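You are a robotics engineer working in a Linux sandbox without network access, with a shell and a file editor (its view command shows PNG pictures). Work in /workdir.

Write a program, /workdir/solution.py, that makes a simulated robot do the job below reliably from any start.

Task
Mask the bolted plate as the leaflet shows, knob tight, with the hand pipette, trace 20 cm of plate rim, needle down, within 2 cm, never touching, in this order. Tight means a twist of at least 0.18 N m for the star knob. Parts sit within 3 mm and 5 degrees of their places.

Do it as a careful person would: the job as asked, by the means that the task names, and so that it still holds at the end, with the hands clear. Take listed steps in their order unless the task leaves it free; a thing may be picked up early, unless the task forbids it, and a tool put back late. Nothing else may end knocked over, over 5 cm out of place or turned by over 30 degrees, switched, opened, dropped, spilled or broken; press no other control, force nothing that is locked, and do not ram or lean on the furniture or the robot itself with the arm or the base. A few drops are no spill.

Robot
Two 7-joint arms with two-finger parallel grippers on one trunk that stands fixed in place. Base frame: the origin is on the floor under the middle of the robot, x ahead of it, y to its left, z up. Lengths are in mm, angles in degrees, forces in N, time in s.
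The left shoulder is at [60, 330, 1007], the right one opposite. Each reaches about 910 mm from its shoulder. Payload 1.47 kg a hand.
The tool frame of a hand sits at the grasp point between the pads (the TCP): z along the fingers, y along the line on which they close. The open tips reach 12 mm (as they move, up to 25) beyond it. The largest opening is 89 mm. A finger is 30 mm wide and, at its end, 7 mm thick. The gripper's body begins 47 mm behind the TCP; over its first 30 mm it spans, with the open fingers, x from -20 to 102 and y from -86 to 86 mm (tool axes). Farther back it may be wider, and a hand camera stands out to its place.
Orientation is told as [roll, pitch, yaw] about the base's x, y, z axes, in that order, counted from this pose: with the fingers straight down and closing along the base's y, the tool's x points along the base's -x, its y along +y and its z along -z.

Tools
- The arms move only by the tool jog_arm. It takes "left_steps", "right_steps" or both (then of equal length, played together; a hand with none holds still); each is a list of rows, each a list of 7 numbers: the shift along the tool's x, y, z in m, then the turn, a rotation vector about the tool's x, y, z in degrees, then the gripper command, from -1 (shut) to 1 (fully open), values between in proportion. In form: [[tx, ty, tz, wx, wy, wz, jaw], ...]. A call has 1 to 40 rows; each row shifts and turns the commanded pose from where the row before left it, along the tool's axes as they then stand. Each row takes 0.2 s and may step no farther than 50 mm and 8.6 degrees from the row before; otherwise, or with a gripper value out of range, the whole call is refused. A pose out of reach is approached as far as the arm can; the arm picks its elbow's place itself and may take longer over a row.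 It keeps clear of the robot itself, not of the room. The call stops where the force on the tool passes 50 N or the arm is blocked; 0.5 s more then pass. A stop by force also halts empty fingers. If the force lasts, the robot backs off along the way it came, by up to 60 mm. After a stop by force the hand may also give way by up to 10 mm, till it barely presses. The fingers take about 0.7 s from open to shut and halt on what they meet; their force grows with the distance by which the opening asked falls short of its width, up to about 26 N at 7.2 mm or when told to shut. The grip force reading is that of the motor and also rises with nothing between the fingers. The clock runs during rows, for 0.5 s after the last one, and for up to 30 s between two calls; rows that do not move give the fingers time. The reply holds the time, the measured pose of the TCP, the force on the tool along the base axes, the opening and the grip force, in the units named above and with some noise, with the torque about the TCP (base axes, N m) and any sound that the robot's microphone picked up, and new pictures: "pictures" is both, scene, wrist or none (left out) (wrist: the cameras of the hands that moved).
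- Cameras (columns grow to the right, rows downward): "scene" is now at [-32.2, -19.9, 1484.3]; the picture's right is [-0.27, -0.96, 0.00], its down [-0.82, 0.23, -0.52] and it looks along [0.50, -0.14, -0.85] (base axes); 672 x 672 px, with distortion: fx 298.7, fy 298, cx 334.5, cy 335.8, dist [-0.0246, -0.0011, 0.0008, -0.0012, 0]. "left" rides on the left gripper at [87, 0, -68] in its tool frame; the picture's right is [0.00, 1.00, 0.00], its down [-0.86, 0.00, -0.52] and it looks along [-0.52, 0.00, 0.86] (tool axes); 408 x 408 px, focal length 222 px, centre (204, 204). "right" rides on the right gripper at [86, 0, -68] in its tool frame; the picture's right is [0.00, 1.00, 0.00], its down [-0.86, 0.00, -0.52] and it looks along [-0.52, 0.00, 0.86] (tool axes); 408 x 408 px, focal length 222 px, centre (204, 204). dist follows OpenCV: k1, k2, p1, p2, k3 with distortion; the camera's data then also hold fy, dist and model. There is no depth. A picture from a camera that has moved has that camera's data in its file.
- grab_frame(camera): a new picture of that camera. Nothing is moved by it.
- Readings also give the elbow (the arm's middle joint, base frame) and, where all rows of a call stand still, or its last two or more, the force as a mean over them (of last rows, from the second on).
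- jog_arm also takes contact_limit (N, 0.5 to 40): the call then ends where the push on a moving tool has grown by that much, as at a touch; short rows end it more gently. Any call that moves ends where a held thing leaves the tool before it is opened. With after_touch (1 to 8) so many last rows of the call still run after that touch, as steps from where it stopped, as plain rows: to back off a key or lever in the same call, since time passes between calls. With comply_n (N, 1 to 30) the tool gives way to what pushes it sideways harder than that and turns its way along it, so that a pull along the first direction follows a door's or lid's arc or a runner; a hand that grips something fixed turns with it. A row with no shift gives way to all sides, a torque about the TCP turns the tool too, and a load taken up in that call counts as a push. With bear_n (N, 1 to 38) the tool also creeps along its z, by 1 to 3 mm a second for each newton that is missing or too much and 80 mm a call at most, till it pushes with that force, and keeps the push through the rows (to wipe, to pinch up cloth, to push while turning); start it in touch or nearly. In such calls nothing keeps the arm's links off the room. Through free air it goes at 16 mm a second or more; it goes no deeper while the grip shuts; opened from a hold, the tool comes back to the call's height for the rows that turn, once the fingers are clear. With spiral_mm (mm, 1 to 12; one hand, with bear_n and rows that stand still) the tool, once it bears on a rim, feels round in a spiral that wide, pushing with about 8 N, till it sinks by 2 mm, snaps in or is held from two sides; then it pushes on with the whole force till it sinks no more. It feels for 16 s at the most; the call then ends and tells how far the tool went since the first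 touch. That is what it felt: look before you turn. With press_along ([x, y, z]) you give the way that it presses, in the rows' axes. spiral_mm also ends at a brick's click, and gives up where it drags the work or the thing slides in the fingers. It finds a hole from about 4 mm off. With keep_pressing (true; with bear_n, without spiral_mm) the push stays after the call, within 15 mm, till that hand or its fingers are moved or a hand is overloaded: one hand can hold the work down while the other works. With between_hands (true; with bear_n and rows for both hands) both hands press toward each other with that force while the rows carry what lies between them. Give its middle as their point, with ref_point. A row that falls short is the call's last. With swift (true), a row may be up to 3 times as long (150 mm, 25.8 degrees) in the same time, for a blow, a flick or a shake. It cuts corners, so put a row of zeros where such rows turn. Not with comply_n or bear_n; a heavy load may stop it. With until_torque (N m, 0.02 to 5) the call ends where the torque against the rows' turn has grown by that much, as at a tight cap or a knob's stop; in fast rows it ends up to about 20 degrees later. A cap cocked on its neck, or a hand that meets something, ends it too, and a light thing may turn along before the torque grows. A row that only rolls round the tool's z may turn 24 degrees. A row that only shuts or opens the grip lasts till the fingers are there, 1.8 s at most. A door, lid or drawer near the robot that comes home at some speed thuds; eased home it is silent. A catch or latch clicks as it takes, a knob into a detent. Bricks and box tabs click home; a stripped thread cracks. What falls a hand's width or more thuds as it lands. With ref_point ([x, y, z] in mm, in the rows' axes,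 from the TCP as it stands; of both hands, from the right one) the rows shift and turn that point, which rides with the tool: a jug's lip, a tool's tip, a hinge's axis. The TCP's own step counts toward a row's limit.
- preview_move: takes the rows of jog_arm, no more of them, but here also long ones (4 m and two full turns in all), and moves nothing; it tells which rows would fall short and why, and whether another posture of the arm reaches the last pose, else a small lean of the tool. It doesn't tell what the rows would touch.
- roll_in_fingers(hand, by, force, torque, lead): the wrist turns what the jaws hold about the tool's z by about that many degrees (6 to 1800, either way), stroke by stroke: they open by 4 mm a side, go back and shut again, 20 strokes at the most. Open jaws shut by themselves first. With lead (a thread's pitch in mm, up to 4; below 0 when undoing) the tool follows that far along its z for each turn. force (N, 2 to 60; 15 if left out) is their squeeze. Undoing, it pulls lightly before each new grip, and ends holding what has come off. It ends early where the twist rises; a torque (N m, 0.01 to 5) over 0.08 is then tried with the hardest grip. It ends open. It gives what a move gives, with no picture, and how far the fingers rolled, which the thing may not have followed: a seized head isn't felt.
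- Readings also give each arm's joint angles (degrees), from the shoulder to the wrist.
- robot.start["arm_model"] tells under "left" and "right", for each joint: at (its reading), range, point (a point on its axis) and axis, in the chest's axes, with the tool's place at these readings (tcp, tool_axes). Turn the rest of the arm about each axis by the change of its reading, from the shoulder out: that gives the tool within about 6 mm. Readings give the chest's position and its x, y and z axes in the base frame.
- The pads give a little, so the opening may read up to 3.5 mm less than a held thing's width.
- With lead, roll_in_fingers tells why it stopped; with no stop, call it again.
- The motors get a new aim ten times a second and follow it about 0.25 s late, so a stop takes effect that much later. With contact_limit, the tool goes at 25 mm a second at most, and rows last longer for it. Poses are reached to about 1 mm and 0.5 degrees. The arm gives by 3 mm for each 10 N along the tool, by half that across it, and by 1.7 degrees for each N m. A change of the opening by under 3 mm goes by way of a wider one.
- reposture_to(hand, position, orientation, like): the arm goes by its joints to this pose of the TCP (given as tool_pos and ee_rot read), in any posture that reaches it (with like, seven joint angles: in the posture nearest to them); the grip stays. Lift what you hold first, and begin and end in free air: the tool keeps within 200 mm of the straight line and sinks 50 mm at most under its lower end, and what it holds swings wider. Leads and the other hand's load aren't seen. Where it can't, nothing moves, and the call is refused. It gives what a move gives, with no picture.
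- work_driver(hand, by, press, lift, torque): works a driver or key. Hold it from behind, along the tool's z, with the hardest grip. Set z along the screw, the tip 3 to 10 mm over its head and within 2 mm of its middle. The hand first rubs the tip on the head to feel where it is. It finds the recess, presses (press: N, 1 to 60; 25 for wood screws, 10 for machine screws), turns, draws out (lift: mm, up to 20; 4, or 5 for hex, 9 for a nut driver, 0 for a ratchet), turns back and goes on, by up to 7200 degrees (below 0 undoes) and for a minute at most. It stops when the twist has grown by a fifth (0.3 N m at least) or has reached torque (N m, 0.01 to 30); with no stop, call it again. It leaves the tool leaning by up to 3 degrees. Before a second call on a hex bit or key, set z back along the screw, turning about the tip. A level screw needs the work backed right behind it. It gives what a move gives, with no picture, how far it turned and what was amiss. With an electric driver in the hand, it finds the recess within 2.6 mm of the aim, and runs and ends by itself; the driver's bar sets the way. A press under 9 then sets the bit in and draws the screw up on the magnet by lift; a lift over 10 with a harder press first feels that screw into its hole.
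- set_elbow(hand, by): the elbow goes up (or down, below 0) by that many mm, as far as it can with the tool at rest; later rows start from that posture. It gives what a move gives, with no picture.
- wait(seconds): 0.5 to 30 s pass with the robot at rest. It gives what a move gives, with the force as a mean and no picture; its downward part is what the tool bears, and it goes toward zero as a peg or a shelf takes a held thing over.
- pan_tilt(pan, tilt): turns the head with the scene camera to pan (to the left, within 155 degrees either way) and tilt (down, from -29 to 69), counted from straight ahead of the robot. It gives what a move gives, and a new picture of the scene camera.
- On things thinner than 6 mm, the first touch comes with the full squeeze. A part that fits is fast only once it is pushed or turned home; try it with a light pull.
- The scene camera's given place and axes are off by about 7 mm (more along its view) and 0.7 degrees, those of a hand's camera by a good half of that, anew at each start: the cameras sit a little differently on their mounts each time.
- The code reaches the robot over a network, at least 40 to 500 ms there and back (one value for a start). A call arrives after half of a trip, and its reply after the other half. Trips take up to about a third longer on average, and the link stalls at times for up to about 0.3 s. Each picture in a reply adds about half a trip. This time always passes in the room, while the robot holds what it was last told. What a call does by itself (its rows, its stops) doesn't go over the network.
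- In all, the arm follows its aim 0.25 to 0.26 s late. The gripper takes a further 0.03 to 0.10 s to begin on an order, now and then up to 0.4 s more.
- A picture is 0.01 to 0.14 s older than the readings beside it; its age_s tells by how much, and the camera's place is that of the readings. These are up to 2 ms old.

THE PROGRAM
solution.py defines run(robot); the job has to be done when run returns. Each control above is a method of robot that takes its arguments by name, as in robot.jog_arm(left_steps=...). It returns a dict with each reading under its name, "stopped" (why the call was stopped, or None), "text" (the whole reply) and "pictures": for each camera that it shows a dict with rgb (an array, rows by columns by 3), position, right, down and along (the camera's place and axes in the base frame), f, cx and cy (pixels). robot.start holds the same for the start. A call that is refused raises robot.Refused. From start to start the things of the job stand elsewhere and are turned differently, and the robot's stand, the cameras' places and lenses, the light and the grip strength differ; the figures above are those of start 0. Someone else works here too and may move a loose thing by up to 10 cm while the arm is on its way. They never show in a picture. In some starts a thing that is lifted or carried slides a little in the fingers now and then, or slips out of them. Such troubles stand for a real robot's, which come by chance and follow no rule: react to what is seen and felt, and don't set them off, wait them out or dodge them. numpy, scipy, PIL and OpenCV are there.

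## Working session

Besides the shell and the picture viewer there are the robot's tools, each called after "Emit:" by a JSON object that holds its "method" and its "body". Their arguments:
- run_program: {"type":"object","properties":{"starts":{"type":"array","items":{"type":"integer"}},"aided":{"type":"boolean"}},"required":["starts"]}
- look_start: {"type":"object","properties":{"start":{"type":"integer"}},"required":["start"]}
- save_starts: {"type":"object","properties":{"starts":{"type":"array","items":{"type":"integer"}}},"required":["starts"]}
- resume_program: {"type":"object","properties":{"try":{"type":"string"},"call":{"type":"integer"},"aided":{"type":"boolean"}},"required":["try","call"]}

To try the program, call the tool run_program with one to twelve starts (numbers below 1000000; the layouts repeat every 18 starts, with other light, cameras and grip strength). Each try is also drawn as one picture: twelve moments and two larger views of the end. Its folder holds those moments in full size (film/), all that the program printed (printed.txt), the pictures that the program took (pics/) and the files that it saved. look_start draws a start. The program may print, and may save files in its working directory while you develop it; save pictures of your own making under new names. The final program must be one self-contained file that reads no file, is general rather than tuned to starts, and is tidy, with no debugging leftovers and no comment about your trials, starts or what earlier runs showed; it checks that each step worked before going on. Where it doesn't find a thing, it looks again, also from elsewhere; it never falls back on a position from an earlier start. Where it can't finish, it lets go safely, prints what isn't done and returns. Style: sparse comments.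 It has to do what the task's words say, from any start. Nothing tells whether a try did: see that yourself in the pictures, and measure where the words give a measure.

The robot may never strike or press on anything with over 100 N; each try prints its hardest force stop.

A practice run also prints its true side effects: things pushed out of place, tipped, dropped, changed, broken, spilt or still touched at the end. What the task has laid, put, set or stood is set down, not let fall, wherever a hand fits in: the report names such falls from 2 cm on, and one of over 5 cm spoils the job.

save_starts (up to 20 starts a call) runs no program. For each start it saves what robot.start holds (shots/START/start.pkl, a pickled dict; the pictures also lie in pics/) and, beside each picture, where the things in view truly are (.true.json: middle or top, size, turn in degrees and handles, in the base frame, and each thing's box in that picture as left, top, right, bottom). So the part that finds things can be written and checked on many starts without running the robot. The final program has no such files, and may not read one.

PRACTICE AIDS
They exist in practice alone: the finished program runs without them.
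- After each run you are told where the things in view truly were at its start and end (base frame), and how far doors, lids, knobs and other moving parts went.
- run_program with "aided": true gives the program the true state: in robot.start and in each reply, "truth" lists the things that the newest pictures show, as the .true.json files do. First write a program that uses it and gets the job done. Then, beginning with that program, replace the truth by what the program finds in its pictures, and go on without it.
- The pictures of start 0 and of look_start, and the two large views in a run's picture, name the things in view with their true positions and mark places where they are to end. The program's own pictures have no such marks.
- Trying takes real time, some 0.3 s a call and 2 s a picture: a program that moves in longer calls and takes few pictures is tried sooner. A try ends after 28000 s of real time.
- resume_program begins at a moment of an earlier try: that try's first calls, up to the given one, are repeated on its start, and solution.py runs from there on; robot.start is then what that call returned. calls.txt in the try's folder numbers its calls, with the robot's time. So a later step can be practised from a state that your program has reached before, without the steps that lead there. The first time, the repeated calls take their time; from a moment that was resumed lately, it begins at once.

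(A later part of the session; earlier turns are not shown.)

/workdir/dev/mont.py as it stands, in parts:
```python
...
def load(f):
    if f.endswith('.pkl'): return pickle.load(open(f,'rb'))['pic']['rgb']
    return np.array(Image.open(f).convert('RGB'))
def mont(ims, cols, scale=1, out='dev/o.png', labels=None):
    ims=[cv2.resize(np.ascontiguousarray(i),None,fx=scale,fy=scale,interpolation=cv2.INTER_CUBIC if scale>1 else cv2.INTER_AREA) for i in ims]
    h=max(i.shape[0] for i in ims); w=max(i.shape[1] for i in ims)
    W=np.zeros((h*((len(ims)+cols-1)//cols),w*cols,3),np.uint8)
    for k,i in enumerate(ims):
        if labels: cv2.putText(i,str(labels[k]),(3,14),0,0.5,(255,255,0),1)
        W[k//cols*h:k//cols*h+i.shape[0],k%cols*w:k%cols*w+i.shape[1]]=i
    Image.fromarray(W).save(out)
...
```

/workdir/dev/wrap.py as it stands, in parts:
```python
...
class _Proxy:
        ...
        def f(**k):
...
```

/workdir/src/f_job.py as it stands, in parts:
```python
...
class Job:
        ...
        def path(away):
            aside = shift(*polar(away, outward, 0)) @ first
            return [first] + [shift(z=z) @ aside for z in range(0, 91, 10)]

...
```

Emit:
{"method": "run_program", "body": {"starts": [301,302,303,304,305,306], "aided": true}}

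```text
start 301: the program ran to its end; ended at 1369 s after 328 calls; force stops 0; side effects: none; picture: runs/021_start301/film.png
truly, at the start (base frame, mm): masking disc middle [548.0, 166.0, 751.0], turned -116.0 degrees; star knob middle [249.0, -452.0, 752.0], turned -54.0 degrees; masking bung middle [258.0, 283.0, 762.0], turned -76.0 degrees; masking bung middle [269.0, 237.0, 762.0], turned -76.0 degrees; masking bung middle [280.0, 190.0, 762.0], turned -76.0 degrees; masking bung middle [305.0, 295.0, 762.0], turned -76.0 degrees; masking bung middle [316.0, 248.0, 762.0], turned -76.0 degrees; masking bung middle [327.0, 201.0, 762.0], turned -76.0 degrees; masking bung middle [351.0, 306.0, 762.0], turned -76.0 degrees; masking bung middle [362.0, 259.0, 762.0], turned -76.0 degrees; masking bung middle [374.0, 213.0, 762.0], turned -76.0 degrees; hand pipette middle [448.0, -443.0, 757.0], turned -59.0 degrees; bolted seat plate middle [413.0, -150.0, 791.0], turned -90.0 degrees; plug rack middle [316.0, 248.0, 748.0], turned -76.0 degrees; leaflet middle [705.0, -176.0, 873.0], turned -80.0 degrees
truly, at the end (base frame, mm): masking disc middle [415.0, -150.0, 784.0], turned -138.0 degrees; star knob middle [415.0, -150.0, 807.0], turned 3.0 degrees; masking bung middle [258.0, 284.0, 762.0], turned -76.0 degrees; masking bung middle [524.0, -150.0, 790.0], turned -127.0 degrees; masking bung middle [280.0, 190.0, 762.0], turned -76.0 degrees; masking bung middle [304.0, 295.0, 762.0], turned -77.0 degrees; masking bung middle [316.0, 248.0, 762.0], turned -76.0 degrees; masking bung middle [446.0, -160.0, 791.0], turned 169.0 degrees; masking bung middle [351.0, 306.0, 762.0], turned -76.0 degrees; masking bung middle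 [362.0, 259.0, 762.0], turned -76.0 degrees; masking bung middle [373.0, 213.0, 762.0], turned -76.0 degrees; hand pipette middle [441.0, -432.0, 757.0], turned -98.0 degrees; bolted seat plate middle [413.0, -150.0, 791.0], turned -90.0 degrees
Trying again: the disc slipped out of the fingers.
Trying again: the knob slipped out of the fingers.
Trying again: the red bung slipped out of the fingers.
Trying again: the green bung slipped out of the fingers.
Trying again: the green bung could not be picked up again.
Trying again: the green bung could not be picked up again.
Trying again: the green bung could not be picked up again.
Trying again: the green bung could not be picked up again.
Trying again: the pipette slipped out of the fingers.
cpu 566 sim 1369.1 pics 105

start 302: the program ran to its end; ended at 1597 s after 358 calls; force stops 0; side effects: none; picture: runs/021_start302/film.png
truly, at the start (base frame, mm): masking disc middle [507.0, 192.0, 751.0], turned -85.0 degrees; star knob middle [418.0, -589.0, 752.0], turned -117.0 degrees; masking bung middle [284.0, 254.0, 762.0], turned -95.0 degrees; masking bung middle [279.0, 206.0, 762.0], turned -95.0 degrees; masking bung middle [275.0, 158.0, 762.0], turned -95.0 degrees; masking bung middle [332.0, 250.0, 762.0], turned -95.0 degrees; masking bung middle [327.0, 202.0, 762.0], turned -95.0 degrees; masking bung middle [323.0, 154.0, 762.0], turned -95.0 degrees; masking bung middle [379.0, 245.0, 762.0], turned -95.0 degrees; masking bung middle [375.0, 197.0, 762.0], turned -95.0 degrees; masking bung middle [371.0, 150.0, 762.0], turned -95.0 degrees; hand pipette middle [338.0, -466.0, 757.0], turned -97.0 degrees; bolted seat plate middle [413.0, -150.0, 791.0], turned -90.0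 degrees; plug rack middle [327.0, 202.0, 748.0], turned -95.0 degrees
truly, at the end (base frame, mm): masking disc middle [415.0, -150.0, 784.0], turned -102.0 degrees; star knob middle [415.0, -150.0, 807.0], turned 180.0 degrees; masking bung middle [284.0, 255.0, 762.0], turned -95.0 degrees; masking bung middle [524.0, -150.0, 790.0], turned -90.0 degrees; masking bung middle [276.0, 159.0, 762.0], turned -95.0 degrees; masking bung middle [332.0, 251.0, 762.0], turned -95.0 degrees; masking bung middle [328.0, 203.0, 762.0], turned -95.0 degrees; masking bung middle [379.0, -132.0, 789.0], turned -26.0 degrees; masking bung middle [380.0, 247.0, 762.0], turned -95.0 degrees; masking bung middle [376.0, 199.0, 762.0], turned -95.0 degrees; masking bung middle [371.0, 151.0, 762.0], turned -95.0 degrees; hand pipette middle [339.0, -468.0, 757.0], turned 173.0 degrees; bolted seat plate middle [413.0, -150.0, 791.0], turned -90.0 degrees
Trying again: the disc slipped out of the fingers.
Trying again: the knob slipped out of the fingers.
Trying again: the knob could not be picked up again.
Trying again: the knob could not be picked up again.
Trying again: the knob could not be picked up again.
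Trying again: the knob could not be picked up again.
Trying again: the red bung slipped out of the fingers.
Trying again: the green bung slipped out of the fingers.
Trying again: the green bung could not be picked up again.
Trying again: the green bung could not be picked up again.
Trying again: the green bung could not be picked up again.
Trying again: the green bung could not be picked up again.
Trying again: the pipette slipped out of the fingers.
cpu 757 sim 1596.8 pics 121

start 303: the program ran to its end; ended at 1341 s after 385 calls; force stops 0; side effects: none; picture: runs/021_start303/film.png
truly, at the start (base frame, mm): masking disc middle [564.0, 171.0, 751.0], turned -118.0 degrees; star knob middle [394.0, -583.0, 752.0], turned -64.0 degrees; masking bung middle [254.0, 272.0, 762.0], turned -95.0 degrees; masking bung middle [249.0, 224.0, 762.0], turned -95.0 degrees; masking bung middle [245.0, 176.0, 762.0], turned -95.0 degrees; masking bung middle [301.0, 268.0, 762.0], turned -95.0 degrees; masking bung middle [297.0, 220.0, 762.0], turned -95.0 degrees; masking bung middle [293.0, 172.0, 762.0], turned -95.0 degrees; masking bung middle [349.0, 264.0, 762.0], turned -95.0 degrees; masking bung middle [345.0, 216.0, 762.0], turned -95.0 degrees; masking bung middle [341.0, 168.0, 762.0], turned -95.0 degrees; hand pipette middle [378.0, -461.0, 757.0], turned -118.0 degrees; bolted seat plate middle [413.0, -150.0, 791.0], turned -90.0 degrees; plug rack middle [297.0, 220.0, 748.0], turned -95.0 degrees; leaflet middle [661.0, -175.0, 873.0], turned -88.0 degrees
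truly, at the end (base frame, mm): masking disc middle [415.0, -151.0, 784.0], turned -143.0 degrees; star knob middle [415.0, -150.0, 807.0], turned 121.0 degrees; masking bung middle [253.0, 272.0, 762.0], turned -95.0 degrees; masking bung middle [249.0, 224.0, 762.0], turned -95.0 degrees; masking bung middle [245.0, 176.0, 762.0], turned -95.0 degrees; masking bung middle [301.0, 268.0, 762.0], turned -95.0 degrees; masking bung middle [524.0, -150.0, 790.0], turned -152.0 degrees; masking bung middle [293.0, 172.0, 762.0], turned -95.0 degrees; masking bung middle [349.0, 263.0, 762.0], turned -95.0 degrees; masking bung middle [541.0, -53.0, 810.0], turned -74.0 degrees; masking bung middle [340.0, 168.0, 762.0], turned -95.0 degrees; hand pipette middle [379.0, -459.0, 757.0], turned -118.0 degrees; bolted seat plate middle [413.0, -150.0, 791.0], turned -90.0 degrees
Trying again: the disc slipped out of the fingers.
Trying again: the knob slipped out of the fingers.
Trying again: the knob could not be picked up again.
Trying again: the knob could not be picked up again.
Trying again: the knob could not be picked up again.
Trying again: the red bung slipped out of the fingers.
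Trying again: the green bung slipped out of the fingers.
Trying again: the pipette slipped out of the fingers.
Trying again: the right hand fell short: out of reach.
cpu 509 sim 1340.7 pics 109

start 304: the program ran to its end; ended at 1903 s after 497 calls; force stops 0; side effects: none; picture: runs/021_start304/film.png
truly, at the start (base frame, mm): masking disc middle [533.0, 208.0, 751.0], turned -113.0 degrees; star knob middle [274.0, -557.0, 752.0], turned -96.0 degrees; masking bung middle [250.0, 207.0, 762.0], turned -75.0 degrees; masking bung middle [263.0, 160.0, 762.0], turned -75.0 degrees; masking bung middle [275.0, 114.0, 762.0], turned -75.0 degrees; masking bung middle [297.0, 219.0, 762.0], turned -75.0 degrees; masking bung middle [309.0, 172.0, 762.0], turned -75.0 degrees; masking bung middle [321.0, 126.0, 762.0], turned -75.0 degrees; masking bung middle [343.0, 231.0, 762.0], turned -75.0 degrees; masking bung middle [355.0, 185.0, 762.0], turned -75.0 degrees; masking bung middle [368.0, 138.0, 762.0], turned -75.0 degrees; hand pipette middle [328.0, -476.0, 757.0], turned -82.0 degrees; bolted seat plate middle [413.0, -150.0, 791.0], turned -90.0 degrees; plug rack middle [309.0, 172.0, 748.0], turned -75.0 degrees; leaflet middle [727.0, -164.0, 873.0], turned -95.0 degrees
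truly, at the end (base frame, mm): 
Trying again: the disc slipped out of the fingers.
Trying again: the knob slipped out of the fingers.
Trying again: the knob could not be picked up again.
Trying again: the knob could not be picked up again.
Trying again: the knob could not be picked up again.
Trying again: the knob could not be picked up again.
Trying again: the red bung slipped out of the fingers.
Trying again: the green bung slipped out of the fingers.
Trying again: the pipette slipped out of the fingers.
Trying again: the pipette could not be picked up again.
Trying again: the pipette could not be picked up again.
Trying again: the pipette could not be picked up again.
Trying again: the pipette could not be picked up again.
Trying again: the pipette was not found.
Trying again: the pipette could not be picked up again.
Trying again: the pipette could not be picked up again.
Trying again: the pipette could not be picked up again.
Trying again: the pipette could not be picked up again.
cpu 727 sim 1903.1 pics 158

start 305: the program ran to its end; ended at 1058 s after 302 calls; force stops 0; side effects: none; picture: runs/021_start305/film.png
truly, at the start (base frame, mm): masking disc middle [566.0, 227.0, 751.0], turned -107.0 degrees; star knob middle [341.0, -606.0, 752.0], turned -126.0 degrees; masking bung middle [256.0, 234.0, 762.0], turned -76.0 degrees; masking bung middle [268.0, 188.0, 762.0], turned -76.0 degrees; masking bung middle [280.0, 141.0, 762.0], turned -76.0 degrees; masking bung middle [303.0, 246.0, 762.0], turned -76.0 degrees; masking bung middle [314.0, 200.0, 762.0], turned -76.0 degrees; masking bung middle [326.0, 153.0, 762.0], turned -76.0 degrees; masking bung middle [349.0, 258.0, 762.0], turned -76.0 degrees;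 masking bung middle [361.0, 212.0, 762.0], turned -76.0 degrees; masking bung middle [373.0, 165.0, 762.0], turned -76.0 degrees; hand pipette middle [476.0, -444.0, 757.0], turned -101.0 degrees; bolted seat plate middle [413.0, -150.0, 791.0], turned -90.0 degrees; plug rack middle [314.0, 200.0, 748.0], turned -76.0 degrees; leaflet middle [693.0, -146.0, 873.0], turned -108.0 degrees
truly, at the end (base frame, mm): masking disc middle [415.0, -150.0, 784.0], turned -130.0 degrees; star knob middle [415.0, -150.0, 807.0], turned 64.0 degrees; masking bung middle [256.0, 236.0, 762.0], turned -76.0 degrees; masking bung middle [268.0, 189.0, 762.0], turned -76.0 degrees; masking bung middle [524.0, -150.0, 790.0], turned -80.0 degrees; masking bung middle [303.0, 247.0, 762.0], turned -76.0 degrees; masking bung middle [314.0, 201.0, 762.0], turned -76.0 degrees; masking bung middle [541.0, -53.0, 810.0], turned 15.0 degrees; masking bung middle [349.0, 259.0, 762.0], turned -76.0 degrees; masking bung middle [361.0, 212.0, 762.0], turned -76.0 degrees; masking bung middle [372.0, 166.0, 762.0], turned -76.0 degrees; hand pipette middle [474.0, -443.0, 757.0], turned -102.0 degrees; bolted seat plate middle [413.0, -150.0, 791.0], turned -90.0 degrees
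Trying again: the disc slipped out of the fingers.
Trying again: the knob slipped out of the fingers.
Trying again: the red bung slipped out of the fingers.
Trying again: the green bung slipped out of the fingers.
Trying again: the pipette slipped out of the fingers.
cpu 345 sim 1057.5 pics 83

start 306: the program ran to its end; ended at 1251 s after 327 calls; force stops 1, the hardest at 50 N; side effects: none; picture: runs/021_start306/film.png
truly, at the start (base frame, mm): masking disc middle [495.0, 219.0, 751.0], turned -85.0 degrees; star knob middle [416.0, -610.0, 752.0], turned -111.0 degrees; masking bung middle [270.0, 282.0, 762.0], turned -89.0 degrees; masking bung middle [271.0, 234.0, 762.0], turned -89.0 degrees; masking bung middle [272.0, 186.0, 762.0], turned -89.0 degrees; masking bung middle [318.0, 283.0, 762.0], turned -89.0 degrees; masking bung middle [319.0, 235.0, 762.0], turned -89.0 degrees; masking bung middle [320.0, 187.0, 762.0], turned -89.0 degrees; masking bung middle [366.0, 285.0, 762.0], turned -89.0 degrees; masking bung middle [367.0, 237.0, 762.0], turned -89.0 degrees; masking bung middle [368.0, 189.0, 762.0], turned -89.0 degrees; hand pipette middle [343.0, -444.0, 757.0], turned -90.0 degrees; bolted seat plate middle [413.0, -150.0, 791.0], turned -90.0 degrees; plug rack middle [319.0, 235.0, 748.0], turned -89.0 degrees; leaflet middle [732.0, 76.0, 873.0], turned -102.0 degrees
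truly, at the end (base frame, mm): masking disc middle [415.0, -151.0, 784.0], turned -87.0 degrees; star knob middle [512.0, -442.0, 757.0], turned -1.0 degrees; masking bung middle [271.0, 283.0, 762.0], turned -89.0 degrees; masking bung middle [524.0, -150.0, 790.0], turned -136.0 degrees; masking bung middle [272.0, 187.0, 762.0], turned -89.0 degrees; masking bung middle [319.0, 283.0, 762.0], turned -89.0 degrees; masking bung middle [319.0, 235.0, 762.0], turned -89.0 degrees; masking bung middle [319.0, 188.0, 762.0], turned 29.0 degrees; masking bung middle [366.0, 284.0, 762.0], turned -89.0 degrees; masking bung middle [367.0, 236.0, 762.0], turned -89.0 degrees; masking bung middle [541.0, -53.0, 810.0], turned -146.0 degrees; hand pipette middle [343.0, -441.0, 757.0], turned -180.0 degrees; bolted seat plate middle [413.0, -150.0, 791.0], turned -90.0 degrees
Trying again: the disc slipped out of the fingers.
Trying again: the knob slipped out of the fingers.
Trying again: the knob could not be picked up again.
Trying again: the knob could not be picked up again.
Trying again: the knob could not be picked up again.
Trying again: the knob could not be picked up again.
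Trying again: the red bung slipped out of the fingers.
Trying again: the green bung slipped out of the fingers.
Trying again: the pipette slipped out of the fingers.
cpu 576 sim 1251.3 pics 103
```

```bash
cd /workdir; for s in 302 303 304 306; do echo "=== $s"; awk '/DROP knob/{f=1} f{print} /STEP/{if(f) exit}' runs/021_start$s/log.txt | grep "^\[" | grep -v "lined\|press\|roll" | sed 's/  */ /g' | cut -c1-170; done
```

```text
=== 302
[25] DROP knob 0.5 [ 485.2 -362.8 881.4]
[25] AGAIN the knob slipped out of the fingers
[31] fallen knob [ 484.5 -362.2 822.1] [ 457.6 -219.6 774.3 -44.2 -50.2 74.3]
[31] plan stray knob left [inf inf inf inf inf inf inf inf inf inf inf inf] [683.5 -55.9 798.9 31.5 -27.7 88.9]
[31] AGAIN the knob could not be picked up again
[37] fallen knob [ 457.6 -219.6 769.9] [ 458.4 -214.6 783.7 -50.7 -83.4 21.7]
[37] plan stray knob None [inf inf inf inf inf inf inf inf inf inf inf inf] None
[37] AGAIN the knob could not be picked up again
[43] fallen knob [ 458.4 -214.6 769.9] [ 458. -219.9 775.5 -47. -51.6 71.6]
[43] plan stray knob left [inf inf inf inf inf inf inf inf inf inf inf inf] [683.9 -56. 799.1 32.7 -29.8 87.6]
[43] AGAIN the knob could not be picked up again
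[49] fallen knob [ 458. -219.9 769.9] [ 453.5 -215.1 780.2 -21.7 -84.1 49.6]
[49] plan stray knob None [inf inf inf inf inf inf inf inf inf inf inf inf] None
[49] AGAIN the knob could not be picked up again
[55] fallen knob [ 453.5 -215.1 769.9] [ 456.3 -220.1 772.1 -34.4 -41.2 84.3]
[55] plan stray knob right [inf 4.4 inf inf inf inf inf inf inf inf inf inf] [400.9 14.3 808.2 10.8 -6.7 31.1]
[56] close knob [ 453.9 -226.4 781.7] err [ 1.9 -0.4 -2.3] 50.6 -0.4 3.1 -0.4
[57] gauge [ 2.1 1.3 -12.1] 0.62 gap 36.6 true [-0.2 0.3 2.3] tilt 14 vs 0.3
[58] left knob 0.95 [ 0. 0.2 -0.2]
[58] STEP OK knob
=== 303
[25] DROP knob 0.02 [ 403.7 -576.7 842.8]
[25] AGAIN the knob slipped out of the fingers
[31] fallen knob [ 403.8 -576.7 739.4] [ 279. -604.9 759.6 -18.1 -34.5 -92.1]
[31] plan stray knob right [ inf inf inf 2.4 4.6 2.1 9.9 6.8 16.6 inf inf inf] [349.7 -51.1 778.7 12.1 -12.8 -74.1]
[32] close knob [ 277.9 -609.9 748.7] err [-1.1 2.1 -2.3] 30.1 1.1 -0.7 1.4
[32] grasp failed 27.7
[32] AGAIN the knob could not be picked up again
[38] fallen knob [ 279. -604.9 739.4] [ 279. -604.8 760. -8.2 -35.1 -93.3]
[38] plan stray knob right [ inf inf inf 3.2 5.8 2.6 11.7 7.9 19. inf inf inf] [348.5 -51.3 779.1 13. -17.2 -70.7]
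[38] grasp failed 27.4
[38] AGAIN the knob could not be picked up again
[44] fallen knob [ 279. -604.8 739.4] [ 274.6 -609.8 760.9 27.7 -7.9 -95.8]
[44] plan stray knob right [ inf inf inf 2.5 9.9 2.7 16.5 8.7 24.3 inf inf inf] [348.9 -53. 776.7 -4.6 -16.1 -7.8]
[45] close knob [ 278.5 -610.5 750.1] err [-2.5 0.5 -0.9] 39.2 0.6 -0.9 0.8
[45] grasp failed 27.9
[45] AGAIN the knob could not be picked up again
[51] fallen knob [ 274.6 -609.8 739.4] [ 279.1 -608.9 762.6 6.8 -11. -99.2]
[51] plan stray knob right [ inf inf inf 0.2 10.2 4.7 19.1 inf inf inf inf inf] [352.6 -51.8 779. -6.3 -3.9 -13.5]
[52] close knob [ 280.1 -610. 751.2] None 62.6 1.0 -0.5 0.6
[53] gauge [-2.8 -2. 6.2] 0.67 gap 18.5 true [ 1.8 -0.1 -0. ] tilt 94 vs 90.0
[53] handover 4.1 0 [ 534.1 38.1 1000. 90. -0. -8.1] [505.3 -33.2 999.7 -86.5 8.5 -2.4]
[56] gauge [ 2.6 0. -13.4] 0.92 gap 33.4 true [ 1.7 -0.2 1.8] tilt 14 vs 0.5
[56] put [ 0.4 -0.1 -1.6]
[57] plan knob left 0.0 [566.6 171.1 739.4] [531. -17.4 772.4 0. 0. 4.1]
[58] seen knob [566.8 170.8 750.9] err [-0.2 -0.2 -1.1] 0.0
[59] close knob [567. 171. 750.9] err [ 0. -0. -1.1] 82.2 0.3 -0.3 0.7
[60] gauge [ 0.3 -0.8 -1.8] 0.94 gap 33.5 true [-0.6 -0. -0.1] tilt 0 vs 0.1
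[61] left knob 0.96 [ 0. -0.1 -1.2]
[61] STEP OK knob
=== 304
[25] DROP knob 0.02 [ 282.2 -556.6 842.3]
[25] AGAIN the knob slipped out of the fingers
[31] fallen knob [ 282.1 -556.5 739.5] [ 374. -547.1 763.3 4.8 -2.1 -99.9]
[31] plan stray knob right [ inf inf inf 0. 8.6 6.1 23. inf inf inf inf inf] [380.9 -34.7 779.8 -1.2 -2.7 7.5]
[32] close knob [ 374.9 -547.3 751.7] err [-0.1 -0.3 0.7] 78.8 -0.3 -0.5 -0.5
[32] grasp failed 28.1
[32] AGAIN the knob could not be picked up again
[38] fallen knob [ 374. -547.1 739.5] [ 374.8 -547.5 763.6 0.5 -2. -100. ]
[38] plan stray knob right [ inf inf inf 0. 7.6 6.8 16.7 inf inf inf inf inf] [382.3 -34.6 780.1 -1.2 -0.3 7.3]
[39] close knob [ 374.7 -547.5 752.3] err [-0.3 -0.5 1.3] 80.8 -0.4 -0.8 0.9
[39] grasp failed 27.6
[39] AGAIN the knob could not be picked up again
[45] fallen knob [ 374.8 -547.5 739.5] [ 374.2 -548.3 763.4 0.4 -2.2 -100. ]
[45] plan stray knob right [ inf inf inf 0. 7.6 6.8 16.6 inf inf inf inf inf] [382.3 -34.7 779.9 -1.3 -0.2 7.8]
[46] close knob [ 374.1 -548.6 752.1] err [-0.9 -0.6 1.1] 77.8 0.1 1.0 -0.2
[46] grasp failed 28.1
[46] AGAIN the knob could not be picked up again
[52] fallen knob [ 374.2 -548.3 739.5] [ 373.9 -547.9 763.5 3.9 -1.4 -99.9]
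[52] plan stray knob right [ inf inf inf 0. 8.4 6.3 23.1 inf inf inf inf inf] [381.4 -34.8 780. -0.8 -2.2 7.3]
[53] close knob [ 374.4 -548.1 752.1] err [-0.6 -0.1 1.1] 79.8 -0.5 1.0 0.6
[53] grasp failed 28.0
[53] AGAIN the knob could not be picked up again
[59] fallen knob [ 373.9 -547.9 739.5] [ 373.9 -546.7 763.1 3.5 -6.9 -99.7]
[59] plan stray knob right [ inf inf inf 0.1 8.1 5.9 17. inf inf inf inf inf] [380.3 -34.5 779.6 -4. -2. 7.6]
[60] close knob [ 374.5 -547.6 751.5] err [-0.5 0.4 0.5] 78.3 -0.1 -0.8 0.5
[60] grasp failed 28.0
[60] AGAIN the knob could not be picked up again
[60] STEP FAILED the knob could not be picked up again
=== 306
[25] DROP knob 0.5 [ 487.2 -370.7 879.7]
[25] AGAIN the knob slipped out of the fingers
[31] fallen knob [ 487. -370.8 739.3] [ 501. -444.1 754.2 98.8 8.2 13.3]
[31] plan stray knob None [inf inf inf inf inf inf inf inf inf inf inf inf] None
[31] AGAIN the knob could not be picked up again
[37] fallen knob [ 501. -444.1 739.3] [ 501.5 -444.2 753.9 98.3 9.7 15.8]
[37] plan stray knob None [inf inf inf inf inf inf inf inf inf inf inf inf] None
[37] AGAIN the knob could not be picked up again
[43] fallen knob [ 501.5 -444.2 739.3] [ 501.1 -444.1 753.6 98.2 9.7 16.2]
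[43] plan stray knob None [inf inf inf inf inf inf inf inf inf inf inf inf] None
[43] AGAIN the knob could not be picked up again
[49] fallen knob [ 501.1 -444.1 739.3] [ 501.2 -444.1 754.1 98.3 7.6 16.7]
[49] plan stray knob None [inf inf inf inf inf inf inf inf inf inf inf inf] None
[49] AGAIN the knob could not be picked up again
[55] fallen knob [ 501.2 -444.1 739.3] [ 501.3 -444. 754.3 98.5 9. 15. ]
[55] plan stray knob None [inf inf inf inf inf inf inf inf inf inf inf inf] None
[55] AGAIN the knob could not be picked up again
[55] STEP FAILED the knob could not be picked up again
```

```bash
cd /workdir && grep -B6 "grasp failed" runs/021_start304/log.txt | grep -v "^PIC" | head -14 | cut -c1-170; echo; grep -n -B3 -A3 "stopped" runs/021_start306/log.txt | grep -i -B3 -A3 "50\b.*N\|force on" | cut -c1-260 | head -30
```

```text
jog_arm r 1  t 372.6 [371.5, -545.1, 825.2] [0.1, 3.1, 153.0] F [0.1, 0.1, -0.7] gap 27.2 q [-33, -4, -2, 149, 0, 32, -8]  
jog_arm r 10 {'contact_limit': 6} t 375.6 [373.6, -547.4, 779.2] [-0.4, 3.0, 152.9] F [0.5, 0.0, 0.7] gap 27.2 q [-32, 4, -2, 150, 3, 23, -10]  
[32]   close knob [ 374.9 -547.3  751.7] err [-0.1 -0.3  0.7] 78.8 -0.3 -0.5 -0.5
jog_arm r 1  t 378.1 [373.7, -547.1, 779.2] [-0.4, 3.0, 152.6] F [0.4, 0.1, -0.2] gap 18.9 q [-32, 4, -2, 150, 2, 23, -10]  
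jog_arm r 1  t 379.5 [373.7, -547.1, 779.2] [-0.4, 3.0, 152.6] F [-0.7, -0.6, 1.0] gap 28.1 q [-32, 4, -2, 150, 2, 23, -10]  
[32] grasp failed 28.1
--
jog_arm r 1  t 461.3 [373.3, -546.0, 825.4] [0.9, 0.7, 152.5] F [0.4, -1.0, -0.1] gap 27.5 q [-34, -3, 0, 147, -2, 35, -6]  
jog_arm r 10 {'contact_limit': 6} t 464.3 [374.6, -547.9, 781.2] [0.9, 0.8, 153.0] F [-0.8, -0.5, 0.1] gap 27.5 q [-34, 5, 0, 148, -2, 27, -6]  
[39]   close knob [ 374.7 -547.5  752.3] err [-0.3 -0.5  1.3] 80.8 -0.4 -0.8 0.9
jog_arm r 1  t 466.9 [374.3, -547.8, 781.2] [0.9, 0.7, 153.0] F [-0.2, -0.8, 0.3] gap 18.6 q [-34, 5, 0, 148, -2, 27, -6]  
jog_arm r 1  t 468.3 [374.3, -547.8, 781.2] [0.9, 0.7, 153.0] F [-0.3, -0.4, 0.0] gap 27.6 q [-34, 5, 0, 148, -2, 27, -6]  
[39] grasp failed 27.6
--

42-jog_arm l 10 {'contact_limit': 6} t 136.3 [494.8, 216.8, 768.7] [-0.1, 0.3, 165.1] F [-0.5, -1.0, -0.5] gap 54.0 q [-20, 20, 34, 133, -22, 32, 15]  
43-PIC 12 left
44-[13]   close disc [494.9 218.8 750.3] err [-0.1 -0.2 -0.7] 89.7 -0.6 -1.9 -0.6
45:jog_arm l 1  t 137.8 [494.7, 216.9, 769.4] [0.3, 0.3, 165.1] F [0.0, -1.3, -0.3] gap 30.6 q [-21, 20, 34, 133, -21, 32, 15]  stopped in row 1 (left hand): the force on the tool passed its limit at 50 N (the readings are from after the stop); the commanded p
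46-jog_arm l 7  t 140.2 [495.3, 216.8, 823.4] [0.2, 0.3, 165.1] F [0.1, 0.3, -0.4] gap 30.6 q [-24, 12, 39, 132, -11, 39, 8]  
47-set_elbow l 0 {'by': 150} t 141.2 [495.1, 216.9, 823.0] [0.2, 0.2, 165.1] F [-0.5, -1.0, -1.0] gap 30.6 q [-24, 12, 39, 132, -11, 39, 8]  
48-jog_arm l 3  t 142.6 [495.8, 210.8, 839.0] [0.2, 0.2, 164.6] F [0.0, -0.3, -1.5] gap 30.6 q [-24, 10, 40, 131, -9, 42, 6]  
--
84-jog_arm l 2 {'contact_limit': 10} t 213.2 [415.9, -149.9, 847.1] [0.0, -0.1, 164.8] F [0.9, 0.1, -0.3] gap 30.3 q [24, 38, 37, 93, -26, 58, 54]  
85-jog_arm l 1 {'contact_limit': 10} t 214.1 [415.0, -150.0, 844.4] [0.0, 0.5, 165.3] F [-1.1, 0.6, -0.7] gap 30.3 q [24, 37, 37, 94, -26, 57, 55]  
86-[21]   lined [0.  0.3]
87:jog_arm l 35 {'contact_limit': 5} t 220.9 [415.1, -150.5, 803.4] [0.0, 0.0, 164.8] F [0.2, -0.2, -0.7] gap 30.3 q [25, 41, 35, 95, -28, 53, 55]  stopped in row 30 (left hand): the force on the tool changed by as much as was asked; the commanded pose now lie
88-[21]   press 5 [-0.  -0.1  2.1] [] [0.2 0.1 0.7]
89-jog_arm l 1  t 222.1 [415.3, -149.5, 803.3] [0.0, 0.0, 164.8] F [0.1, -0.6, 0.0] gap 40.1 q [25, 41, 35, 95, -28, 53, 55]  
90-jog_arm l 5  t 223.8 [415.7, -150.0, 858.3] [0.1, 0.1, 164.8] F [-0.1, 1.1, 0.3] gap 40.1 q [24, 36, 37, 93, -24, 59, 53]  
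--
299-[79]   gauge [-0.3  1.2  1.4] 0.74 gap 16.4 true [-0.8 -0.6  0.5] tilt 0 vs 0.4
300-jog_arm r 4  t 1020.2 [319.2, 188.9, 815.1] [-0.2, 0.3, -135.4] F [0.7, 0.0, -0.3] gap 16.4 q [42, 34, 25, 100, -18, 50, 30]  
301-jog_arm r 1  t 1021.2 [320.5, 188.6, 808.3] [0.0, -0.1, -134.9] F [-0.3, -0.4, 0.1] gap 16.4 q [42, 34, 25, 100, -18, 50, 30]  
302:jog_arm r 18 {'contact_limit': 5} t 1024.9 [319.8, 189.4, 790.2] [0.0, -0.1, -135.5] F [-0.4, 0.2, 0.0] gap 16.4 q [43, 36, 24, 100, -19, 48, 31]  stopped in row 15 (right hand): the force on the tool changed by as much as was asked; the commanded pose now
303-[79]   put [-0.5  0.5  0.2]
304-jog_arm r 1  t 1026.1 [319.8, 189.3, 790.2] [-0.3, 0.3, -135.5] F [0.5, 0.0, 0.2] gap 26.3 q [43, 36, 24, 101, -19, 47, 31]  
305-jog_arm r 5  t 1027.8 [320.1, 187.8, 844.2] [-0.3, 0.4, -135.5] F [0.3, 0.0, -0.3] gap 26.3 q [41, 31, 26, 100, -16, 53, 29]  
--
328-jog_arm r 2 {'contact_limit': 10} t 1074.8 [516.3, -65.2, 838.2] [3.8, 45.0, -148.1] F [0.5, 0.7, -0.1] gap 16.7 q [4, 15, 22, 127, -151, 8, 143]  
329-jog_arm r 2 {'contact_limit': 10} t 1075.9 [519.3, -63.8, 834.4] [3.3, 45.3, -149.0] F [-0.1, -0.1, 0.2] gap 16.7 q [4, 16, 23, 127, -152, 9, 144]  
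330-[82]   lined [ 0.3 -0.2]
331:jog_arm r 12 {'contact_limit': 9} t 1079.1 [527.3, -60.2, 825.8] [3.4, 45.1, -148.5] F [-0.2, -1.3, -0.3] gap 16.7 q [4, 19, 23, 125, -152, 9, 142] snap stopped in row 12 (right hand): the force on the tool changed by as much as was asked; the commanded po
332-[82]   press 9 [ 0.3 -0.4  1.2] ['snap'] [-0.8  1.  -0.3]
333-jog_arm r 1  t 1080.2 [527.2, -60.2, 825.8] [3.4, 45.0, -148.4] F [0.4, 0.3, 0.6] gap 26.8 q [4, 19, 23, 125, -152, 9, 142]  
```

```bash
cd /workdir && cat dev/mont.py dev/show.sh; ls runs/021_start304/pics | sed -n 28,36p
```

```text
import sys, pickle, glob, numpy as np, cv2
from PIL import Image
def load(f):
    if f.endswith('.pkl'): return pickle.load(open(f,'rb'))['pic']['rgb']
    return np.array(Image.open(f).convert('RGB'))
def mont(ims, cols, scale=1, out='dev/o.png', labels=None):
    ims=[cv2.resize(np.ascontiguousarray(i),None,fx=scale,fy=scale,interpolation=cv2.INTER_CUBIC if scale>1 else cv2.INTER_AREA) for i in ims]
    h=max(i.shape[0] for i in ims); w=max(i.shape[1] for i in ims)
    W=np.zeros((h*((len(ims)+cols-1)//cols),w*cols,3),np.uint8)
    for k,i in enumerate(ims):
        if labels: cv2.putText(i,str(labels[k]),(3,14),0,0.5,(255,255,0),1)
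        W[k//cols*h:k//cols*h+i.shape[0],k%cols*w:k%cols*w+i.shape[1]]=i
    Image.fromarray(W).save(out)
if __name__=='__main__':
    cols=int(sys.argv[1]); sc=float(sys.argv[2]); r=sys.argv[3]=='r'
    fs=sys.argv[4:]
    mont([load(f)[::-1,::-1] if r else load(f) for f in fs],cols,sc,labels=[f.split('/')[-1][:-4] for f in fs])
# show.sh RUN FROM_LINE_FROM_END
grep -v '^PIC' runs/$1/log.txt | tail -$2 | sed -E "s/'contact_limit'/cl/; s/stopped in row/st/; s/jog_arm/j/" | cut -c1-${3:-200}
042_right.png
048_left.json
048_left.png
052_left.json
052_left.png
063_left.json
063_left.png
067_left.json
067_left.png
```

```bash
cd /workdir && python3 - <<'EOF'
import sys; sys.path.insert(0,'dev')
from mont import *
fs=['runs/021_start304/v_030_right.pkl','runs/021_start304/v_031_right.pkl','runs/021_start306/v_029_right.pkl','runs/021_start306/v_030_right.pkl','runs/021_start302/v_029_right.pkl','runs/021_start301/v_060_right.pkl']
import os,glob
fs=[f if os.path.exists(f) else glob.glob(f.replace('right','*'))[0] for f in fs]
mont([load(f) for f in fs],3,1.0,labels=[f[9:] for f in fs])
EOF
```

```text
(no output)
```

View /workdir/dev/o.png

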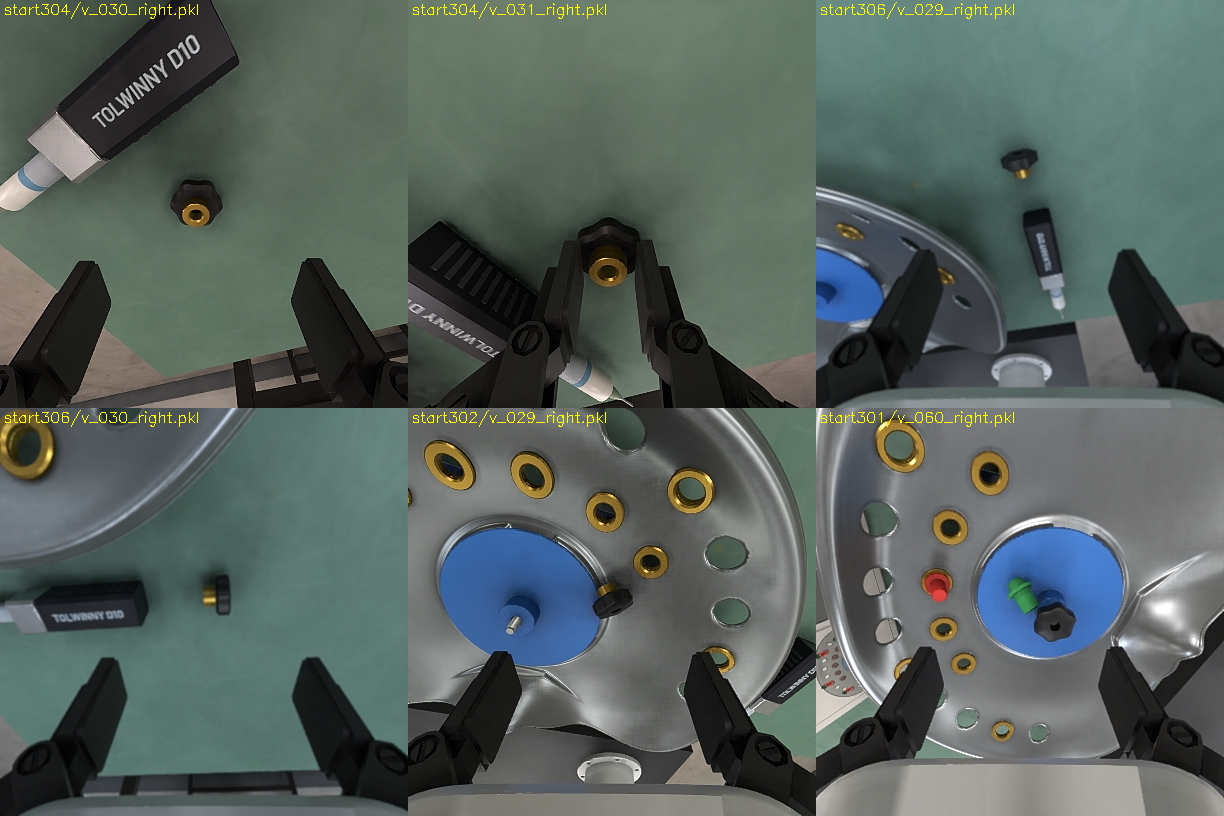

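```bash
cd /workdir && for s in 304 303; do echo "=== $s"; awk '/DROP pipette/{f=1} f{print}' runs/021_start$s/log.txt | grep "^\[" | grep -v "lined\|press\|roll\|needle\|gauge" | sed 's/  */ /g' | cut -c1-170 | head -22; done; for s in 301 302; do echo "=== $s"; awk '/DROP green/{f=1} f{print} /STEP/{if(f) exit}' runs/021_start$s/log.txt | grep "fallen\|DROP" | sed 's/  */ /g' | cut -c1-170 | head -4; done; grep -B4 "fell short" runs/021_start303/log.txt | cut -c1-200
```

```text
=== 304
[91] DROP pipette 0.9 [ 510.1 -276.6 879.7]
[91] AGAIN the pipette slipped out of the fingers
[97] fallen pipette [ 510. -276.8 794.2] [ 431. -186.3 794.6 1.1 -1.2 100. ]
[97] plan stray pipette right [ inf inf 18.1] [389.8 20.2 809.9 27.7 -11. -3.4]
[97] grasp failed 49.7
[97] AGAIN the pipette could not be picked up again
[103] fallen pipette [ 431. -186.3 769.6] [ 431.3 -186.1 794.3 0.1 -0.8 100. ]
[103] plan stray pipette left [inf inf inf] [635.8 -54.3 806.3 0.5 0.1 75.3]
[103] AGAIN the pipette could not be picked up again
[109] fallen pipette [ 431.3 -186.1 769.6] [ 431.4 -186. 794.2 0. -0.5 100. ]
[109] plan stray pipette left [inf inf inf] [635.7 -54.3 806.2 0.3 0. 75.3]
[109] AGAIN the pipette could not be picked up again
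[115] fallen pipette [ 431.4 -186. 769.6] [ 431.1 -186.1 794.4 -0.2 -0.3 100. ]
[115] plan stray pipette left [inf inf inf] [635.6 -54.3 806.4 0.1 -0.1 75.3]
[115] AGAIN the pipette could not be picked up again
[121] fallen pipette [ 431.1 -186.1 769.6] [ 431.5 -186.2 794.1 -0.9 0.9 100. ]
[121] plan stray pipette left [inf inf inf] [635.7 -54.3 806.1 -0.5 -0.5 75.2]
[121] AGAIN the pipette could not be picked up again
[121] STEP FAILED the pipette could not be picked up again
[128] AGAIN the pipette was not found
[134] fallen pipette [ 413.3 -151. 769.5] [ 431.3 -186.2 794.3 0.2 -1.1 100. ]
[134] plan stray pipette right [ inf inf 18.8] [390. 20.2 809.5 27.7 -11.4 -3.2]
=== 303
[92] DROP pipette 0.02 [ 427.8 -480. 839.2]
[92] AGAIN the pipette slipped out of the fingers
[92] AGAIN the right hand fell short: out of reach
[98] fallen pipette [ 427.9 -480. 739.4] [ 423.6 -478. 757. -0.9 1.4 100. ]
[98] plan stray pipette right [0. 1.6 5.6] [392.4 -22.1 769. -0.8 -0.5 -4. ]
[99] close pipette [ 380.7 -456.7 756.3] err [-0.3 0.3 -0.7] 72.7 0.1 -0.5 0.0
[99] trace 4.492868852031952 [array([ 589.1, -231.6, 842. ]), array([532.5, 37.5, 830.8])] [48, 106]
[107] traced 12.828675786330157
[107] STEP OK pipette
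[108] put [0.2 0.1 0.7]
[109] left pipette 0.9 [-0.7 0.3 0. ]
[109] STEP OK None
=== 301
[47] DROP green bung 0.6 [443.6 36.7 880.5]
[50] fallen green bung [443.6 36.7 806.5] False
[57] fallen green bung [503.4 -96.1 794.6] [ 450.1 -163.3 788.8 -68.6 51.8 51.2]
[63] fallen green bung [ 450.1 -163.3 770. ] [ 450. -163.4 788.9 -66.9 51.8 53.3]
=== 302
[71] DROP green bung 0.6 [427.1 16. 879.1]
[77] fallen green bung [427.1 16. 796.5] [ 382.9 -127.4 789.9 -69.1 -68.2 -24. ]
[83] fallen green bung [ 382.9 -127.4 769.7] [ 383.1 -127.4 790.3 -69.2 -68.1 -24.1]
[89] fallen green bung [ 383.1 -127.4 769.7] [ 383.1 -127.8 790.3 -68.9 -68.4 -23.8]
jog_arm r 1  t 1214.1 [427.9, -480.0, 839.2] [0.2, 0.2, 152.9] F [-0.7, -0.2, 0.8] gap 0.0 q [3, 26, -33, 109, -162, -50, 168]  
[92] AGAIN the pipette slipped out of the fingers
jog_arm r 15  t 1216.7 [426.8, -480.5, 873.1] [-0.1, 0.0, 99.2] F [-0.6, 0.4, 0.2] gap 0.0 q [32, 79, -101, 115, -104, -95, 176]  
jog_arm r 6  t 1217.5 [426.4, -480.5, 872.9] [-0.6, 0.1, 99.1] F [0.7, 0.3, 0.2] gap 0.0 q [32, 79, -101, 116, -104, -94, 175]  
[92] AGAIN the right hand fell short: out of reach
```

```bash
cd /workdir && for s in 019_start104 019_start106; do awk '/plan pipette/{f=1} f{print}' runs/$s/log.txt | grep -v "^PIC\|gauge\|needle" | sed -E "s/F \[[^]]*\]//; s/jog_arm/j/; s/ +/ /g" | cut -c1-150 | head -16; echo; done; python3 - <<'EOF'
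import pickle
s=pickle.load(open('/workdir/shots/14/start.pkl','rb'))
print(s['arm_model']['right']['range'])
EOF
echo; for r in runs/01[69]_* runs/020_*; do awk '/plan pipette/{f=1} f{print}' $r/log.txt | grep -m1 "contact_limit" | sed -E 's/.* q (\[[^]]*\]).*/\1/' | tr '\n' ' '; done
```

```text
[57] plan pipette right 1.3 [ 386.6 -471.9 756.2] [356.6 -23.8 770.5 7.9 -1. 16.5]
j r 5 t 729.7 [386.8, -481.8, 823.4] [-7.8, -0.3, 172.6] gap 50.1 q [8, -5, -36, 148, 7, 40, -26] 
[58] seen pipette [ 338.6 -465.9 756.2] err [ 0.6 0.1 -0.8] 1.3
j r 1 t 732.5 [384.5, -479.7, 815.6] [-8.3, 0.3, 173.1] gap 50.1 q [8, -4, -36, 149, 9, 38, -28] 
j r 10 {'contact_limit': 6} t 735.2 [386.5, -473.7, 771.3] [-8.0, 0.2, 172.7] gap 50.1 q [9, 5, -34, 150, 21, 30, -37] 
[59] close pipette [ 338.5 -465.6 756.2] err [ 0.5 0.4 -0.8] 80.9 -0.2 0.1 3.2
j r 1 t 737.8 [386.6, -474.2, 772.5] [-7.8, -0.2, 172.7] gap 36.1 q [9, 5, -35, 149, 20, 31, -36] 
j r 7 t 740.0 [386.8, -475.0, 825.5] [-8.0, -0.2, 172.7] gap 34.0 q [8, -6, -36, 148, 6, 40, -25] 
[59] trace 0.6317458746886015 [array([ 562.7, -299.8, 835.6]), array([576.3, -25.9, 837.9])] [58, 114]
set_elbow r 0 {'by': 150} t 743.4 [386.8, -475.0, 825.9] [-8.0, -0.2, 172.7] gap 34.0 q [8, -6, -36, 148, 6, 40, -25] 
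j r 19 t 748.2 [554.8, -312.7, 1028.8] [-6.6, 89.7, -129.2] gap 34.0 q [76, -28, -95, 135, 80, 61, -138] 
j r 9 t 754.4 [573.6, -281.6, 988.0] [91.4, 89.8, -20.1] gap 34.0 q [97, -40, -111, 125, 67, 61, -136] 
j r 6 t 759.9 [588.1, -238.5, 994.9] [152.0, 89.9, 51.6] gap 34.0 q [109, -45, -115, 116, 58, 65, -130] 
j r 5 t 764.8 [592.6, -196.5, 998.1] [154.4, 89.7, 62.2] gap 34.0 q [117, -48, -117, 109, 53, 68, -126] 
j r 5 t 770.1 [592.0, -158.4, 1000.0] [-6.9, 89.6, -96.8] gap 34.0 q [121, -49, -115, 108, 53, 65, -124] 
j r 5 t 775.1 [593.6, -118.1, 997.5] [-174.2, 89.7, 100.6] gap 34.0 q [128, -52, -117, 104, 51, 66, -123] 

[57] plan pipette right 1.3 [ 375.7 -468.9 756.6] [346. -24. 770.9 7.9 1.2 32.5]
j r 7 t 713.5 [377.1, -478.8, 825.9] [-8.1, 0.0, -171.6] gap 49.9 q [15, -7, -44, 148, 2, 42, -38] 
[58] seen pipette [ 327.3 -476. 756.6] err [-0.7 -0. -0.4] 1.3
j r 2 t 715.7 [376.6, -477.6, 815.3] [-8.1, 0.0, -171.6] gap 49.9 q [16, -5, -44, 149, 5, 40, -40] 
j r 10 {'contact_limit': 6} t 718.5 [375.8, -470.2, 771.5] [-8.1, 0.0, -172.1] gap 49.9 q [17, 5, -42, 150, 19, 32, -50] 
[59] close pipette [ 326.9 -476.1 756.6] err [-1.1 -0.1 -0.4] 84.2 -0.7 0.7 2.9
j r 1 t 720.6 [376.2, -470.6, 772.4] [-8.0, 0.1, -172.1] gap 34.4 q [17, 4, -42, 150, 18, 32, -50] 
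j r 7 t 722.8 [375.6, -472.5, 824.9] [-8.1, 0.0, -172.1] gap 34.4 q [15, -8, -43, 149, 2, 42, -37] 
[59] trace 1.2316050992028302 [array([ 584.8, -249.7, 840.5]), array([545.7, 22.2, 833.1])] [58, 115]
set_elbow r 0 {'by': 150} t 726.4 [375.8, -472.6, 824.7] [-8.1, 0.0, -172.1] gap 34.4 q [15, -8, -43, 149, 2, 41, -37] 
j r 20 t 731.5 [577.0, -262.3, 1032.7] [-51.5, 89.9, -173.2] gap 34.4 q [84, -58, -86, 135, 64, 30, -132] 
j r 9 t 737.7 [585.7, -226.7, 995.3] [170.7, 88.9, 57.6] gap 34.4 q [96, -61, -96, 129, 57, 36, -132] 
j r 5 t 742.5 [588.9, -186.6, 999.0] [178.3, 88.8, 71.6] gap 34.4 q [103, -61, -98, 125, 54, 38, -129] 
j r 5 t 747.1 [588.8, -146.9, 999.0] [-179.5, 88.6, 76.4] gap 34.4 q [108, -62, -98, 124, 55, 37, -130] 
j r 5 t 751.9 [589.5, -107.8, 996.4] [-175.9, 89.0, 85.5] gap 34.4 q [116, -62, -100, 120, 52, 39, -127] 
j r 5 t 756.7 [585.3, -64.2, 990.4] [-179.4, 88.7, 92.1] gap 34.4 q [126, -64, -104, 111, 45, 47, -122] 

[[-175.0, 175.0], [-116.0, 118.0], [-175.0, 175.0], [-3.0, 181.0], [-175.0, 175.0], [-95.0, 178.0], [-175.0, 175.0]]

[-3, 5, -23, 150, 19, 30, -36] [9, 5, -35, 150, 18, 32, -50] [-38, 6, 13, 147, 21, 36, -44] [-8, 26, -17, 120, 13, 36, 2] [-7, 48, 2, 79, -1, 53, -16] [-26, 43, -4, 88, 4, 48, -50] [-38, 25, 19, 121, -14, 36, 15] [-43, 4, 18, 151, -4, 25, -16] [-43, 20, 24, 129, -3, 38, -36] [-43, 27, 26, 118, 3, 54, -51] [6, 6, -31, 149, 21, 30, -36] [-4, 48, -2, 79, 2, 53, -19] [-8, 26, -9, 115, 22, 59, -64] [-26, 18, 7, 129, 6, 38, -43] [-44, 27, 27, 118, 3, 54, -51] [9, 5, -34, 150, 21, 30, -37] [0, 9, -22, 145, 8, 27, -2] [17, 5, -42, 150, 19, 32, -50] [0, 22, -14, 126, 9, 33, -10] [-38, 5, 13, 147, 22, 36, -44] [-11, 26, -15, 120, 12, 36, 4] [-4, 23, -11, 122, 16, 41, -49] [-4, 49, -3, 79, 2, 53, -19] [-27, 43, -3, 88, 2, 49, -49]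 [2, 9, -27, 143, 23, 41, -60] [-1, 21, -15, 128, 10, 33, 0] [-11, 21, -10, 126, 7, 33, -31] [-4, 23, -16, 124, 10, 34, -26] [-39, 25, 19, 121, -13, 35, 14] [-43, 4, 18, 152, -3, 24, -16] [-7, 48, 2, 80, -2, 52, -16] [-27, 43, -4, 89, 3, 48, -50] [-3, 9, -22, 143, 23, 41, -60] [-37, 22, 20, 128, -14, 33, 18] [-10, 22, -11, 126, 7, 33, -31] [-4, 23, -15, 124, 11, 34, -26] 
```

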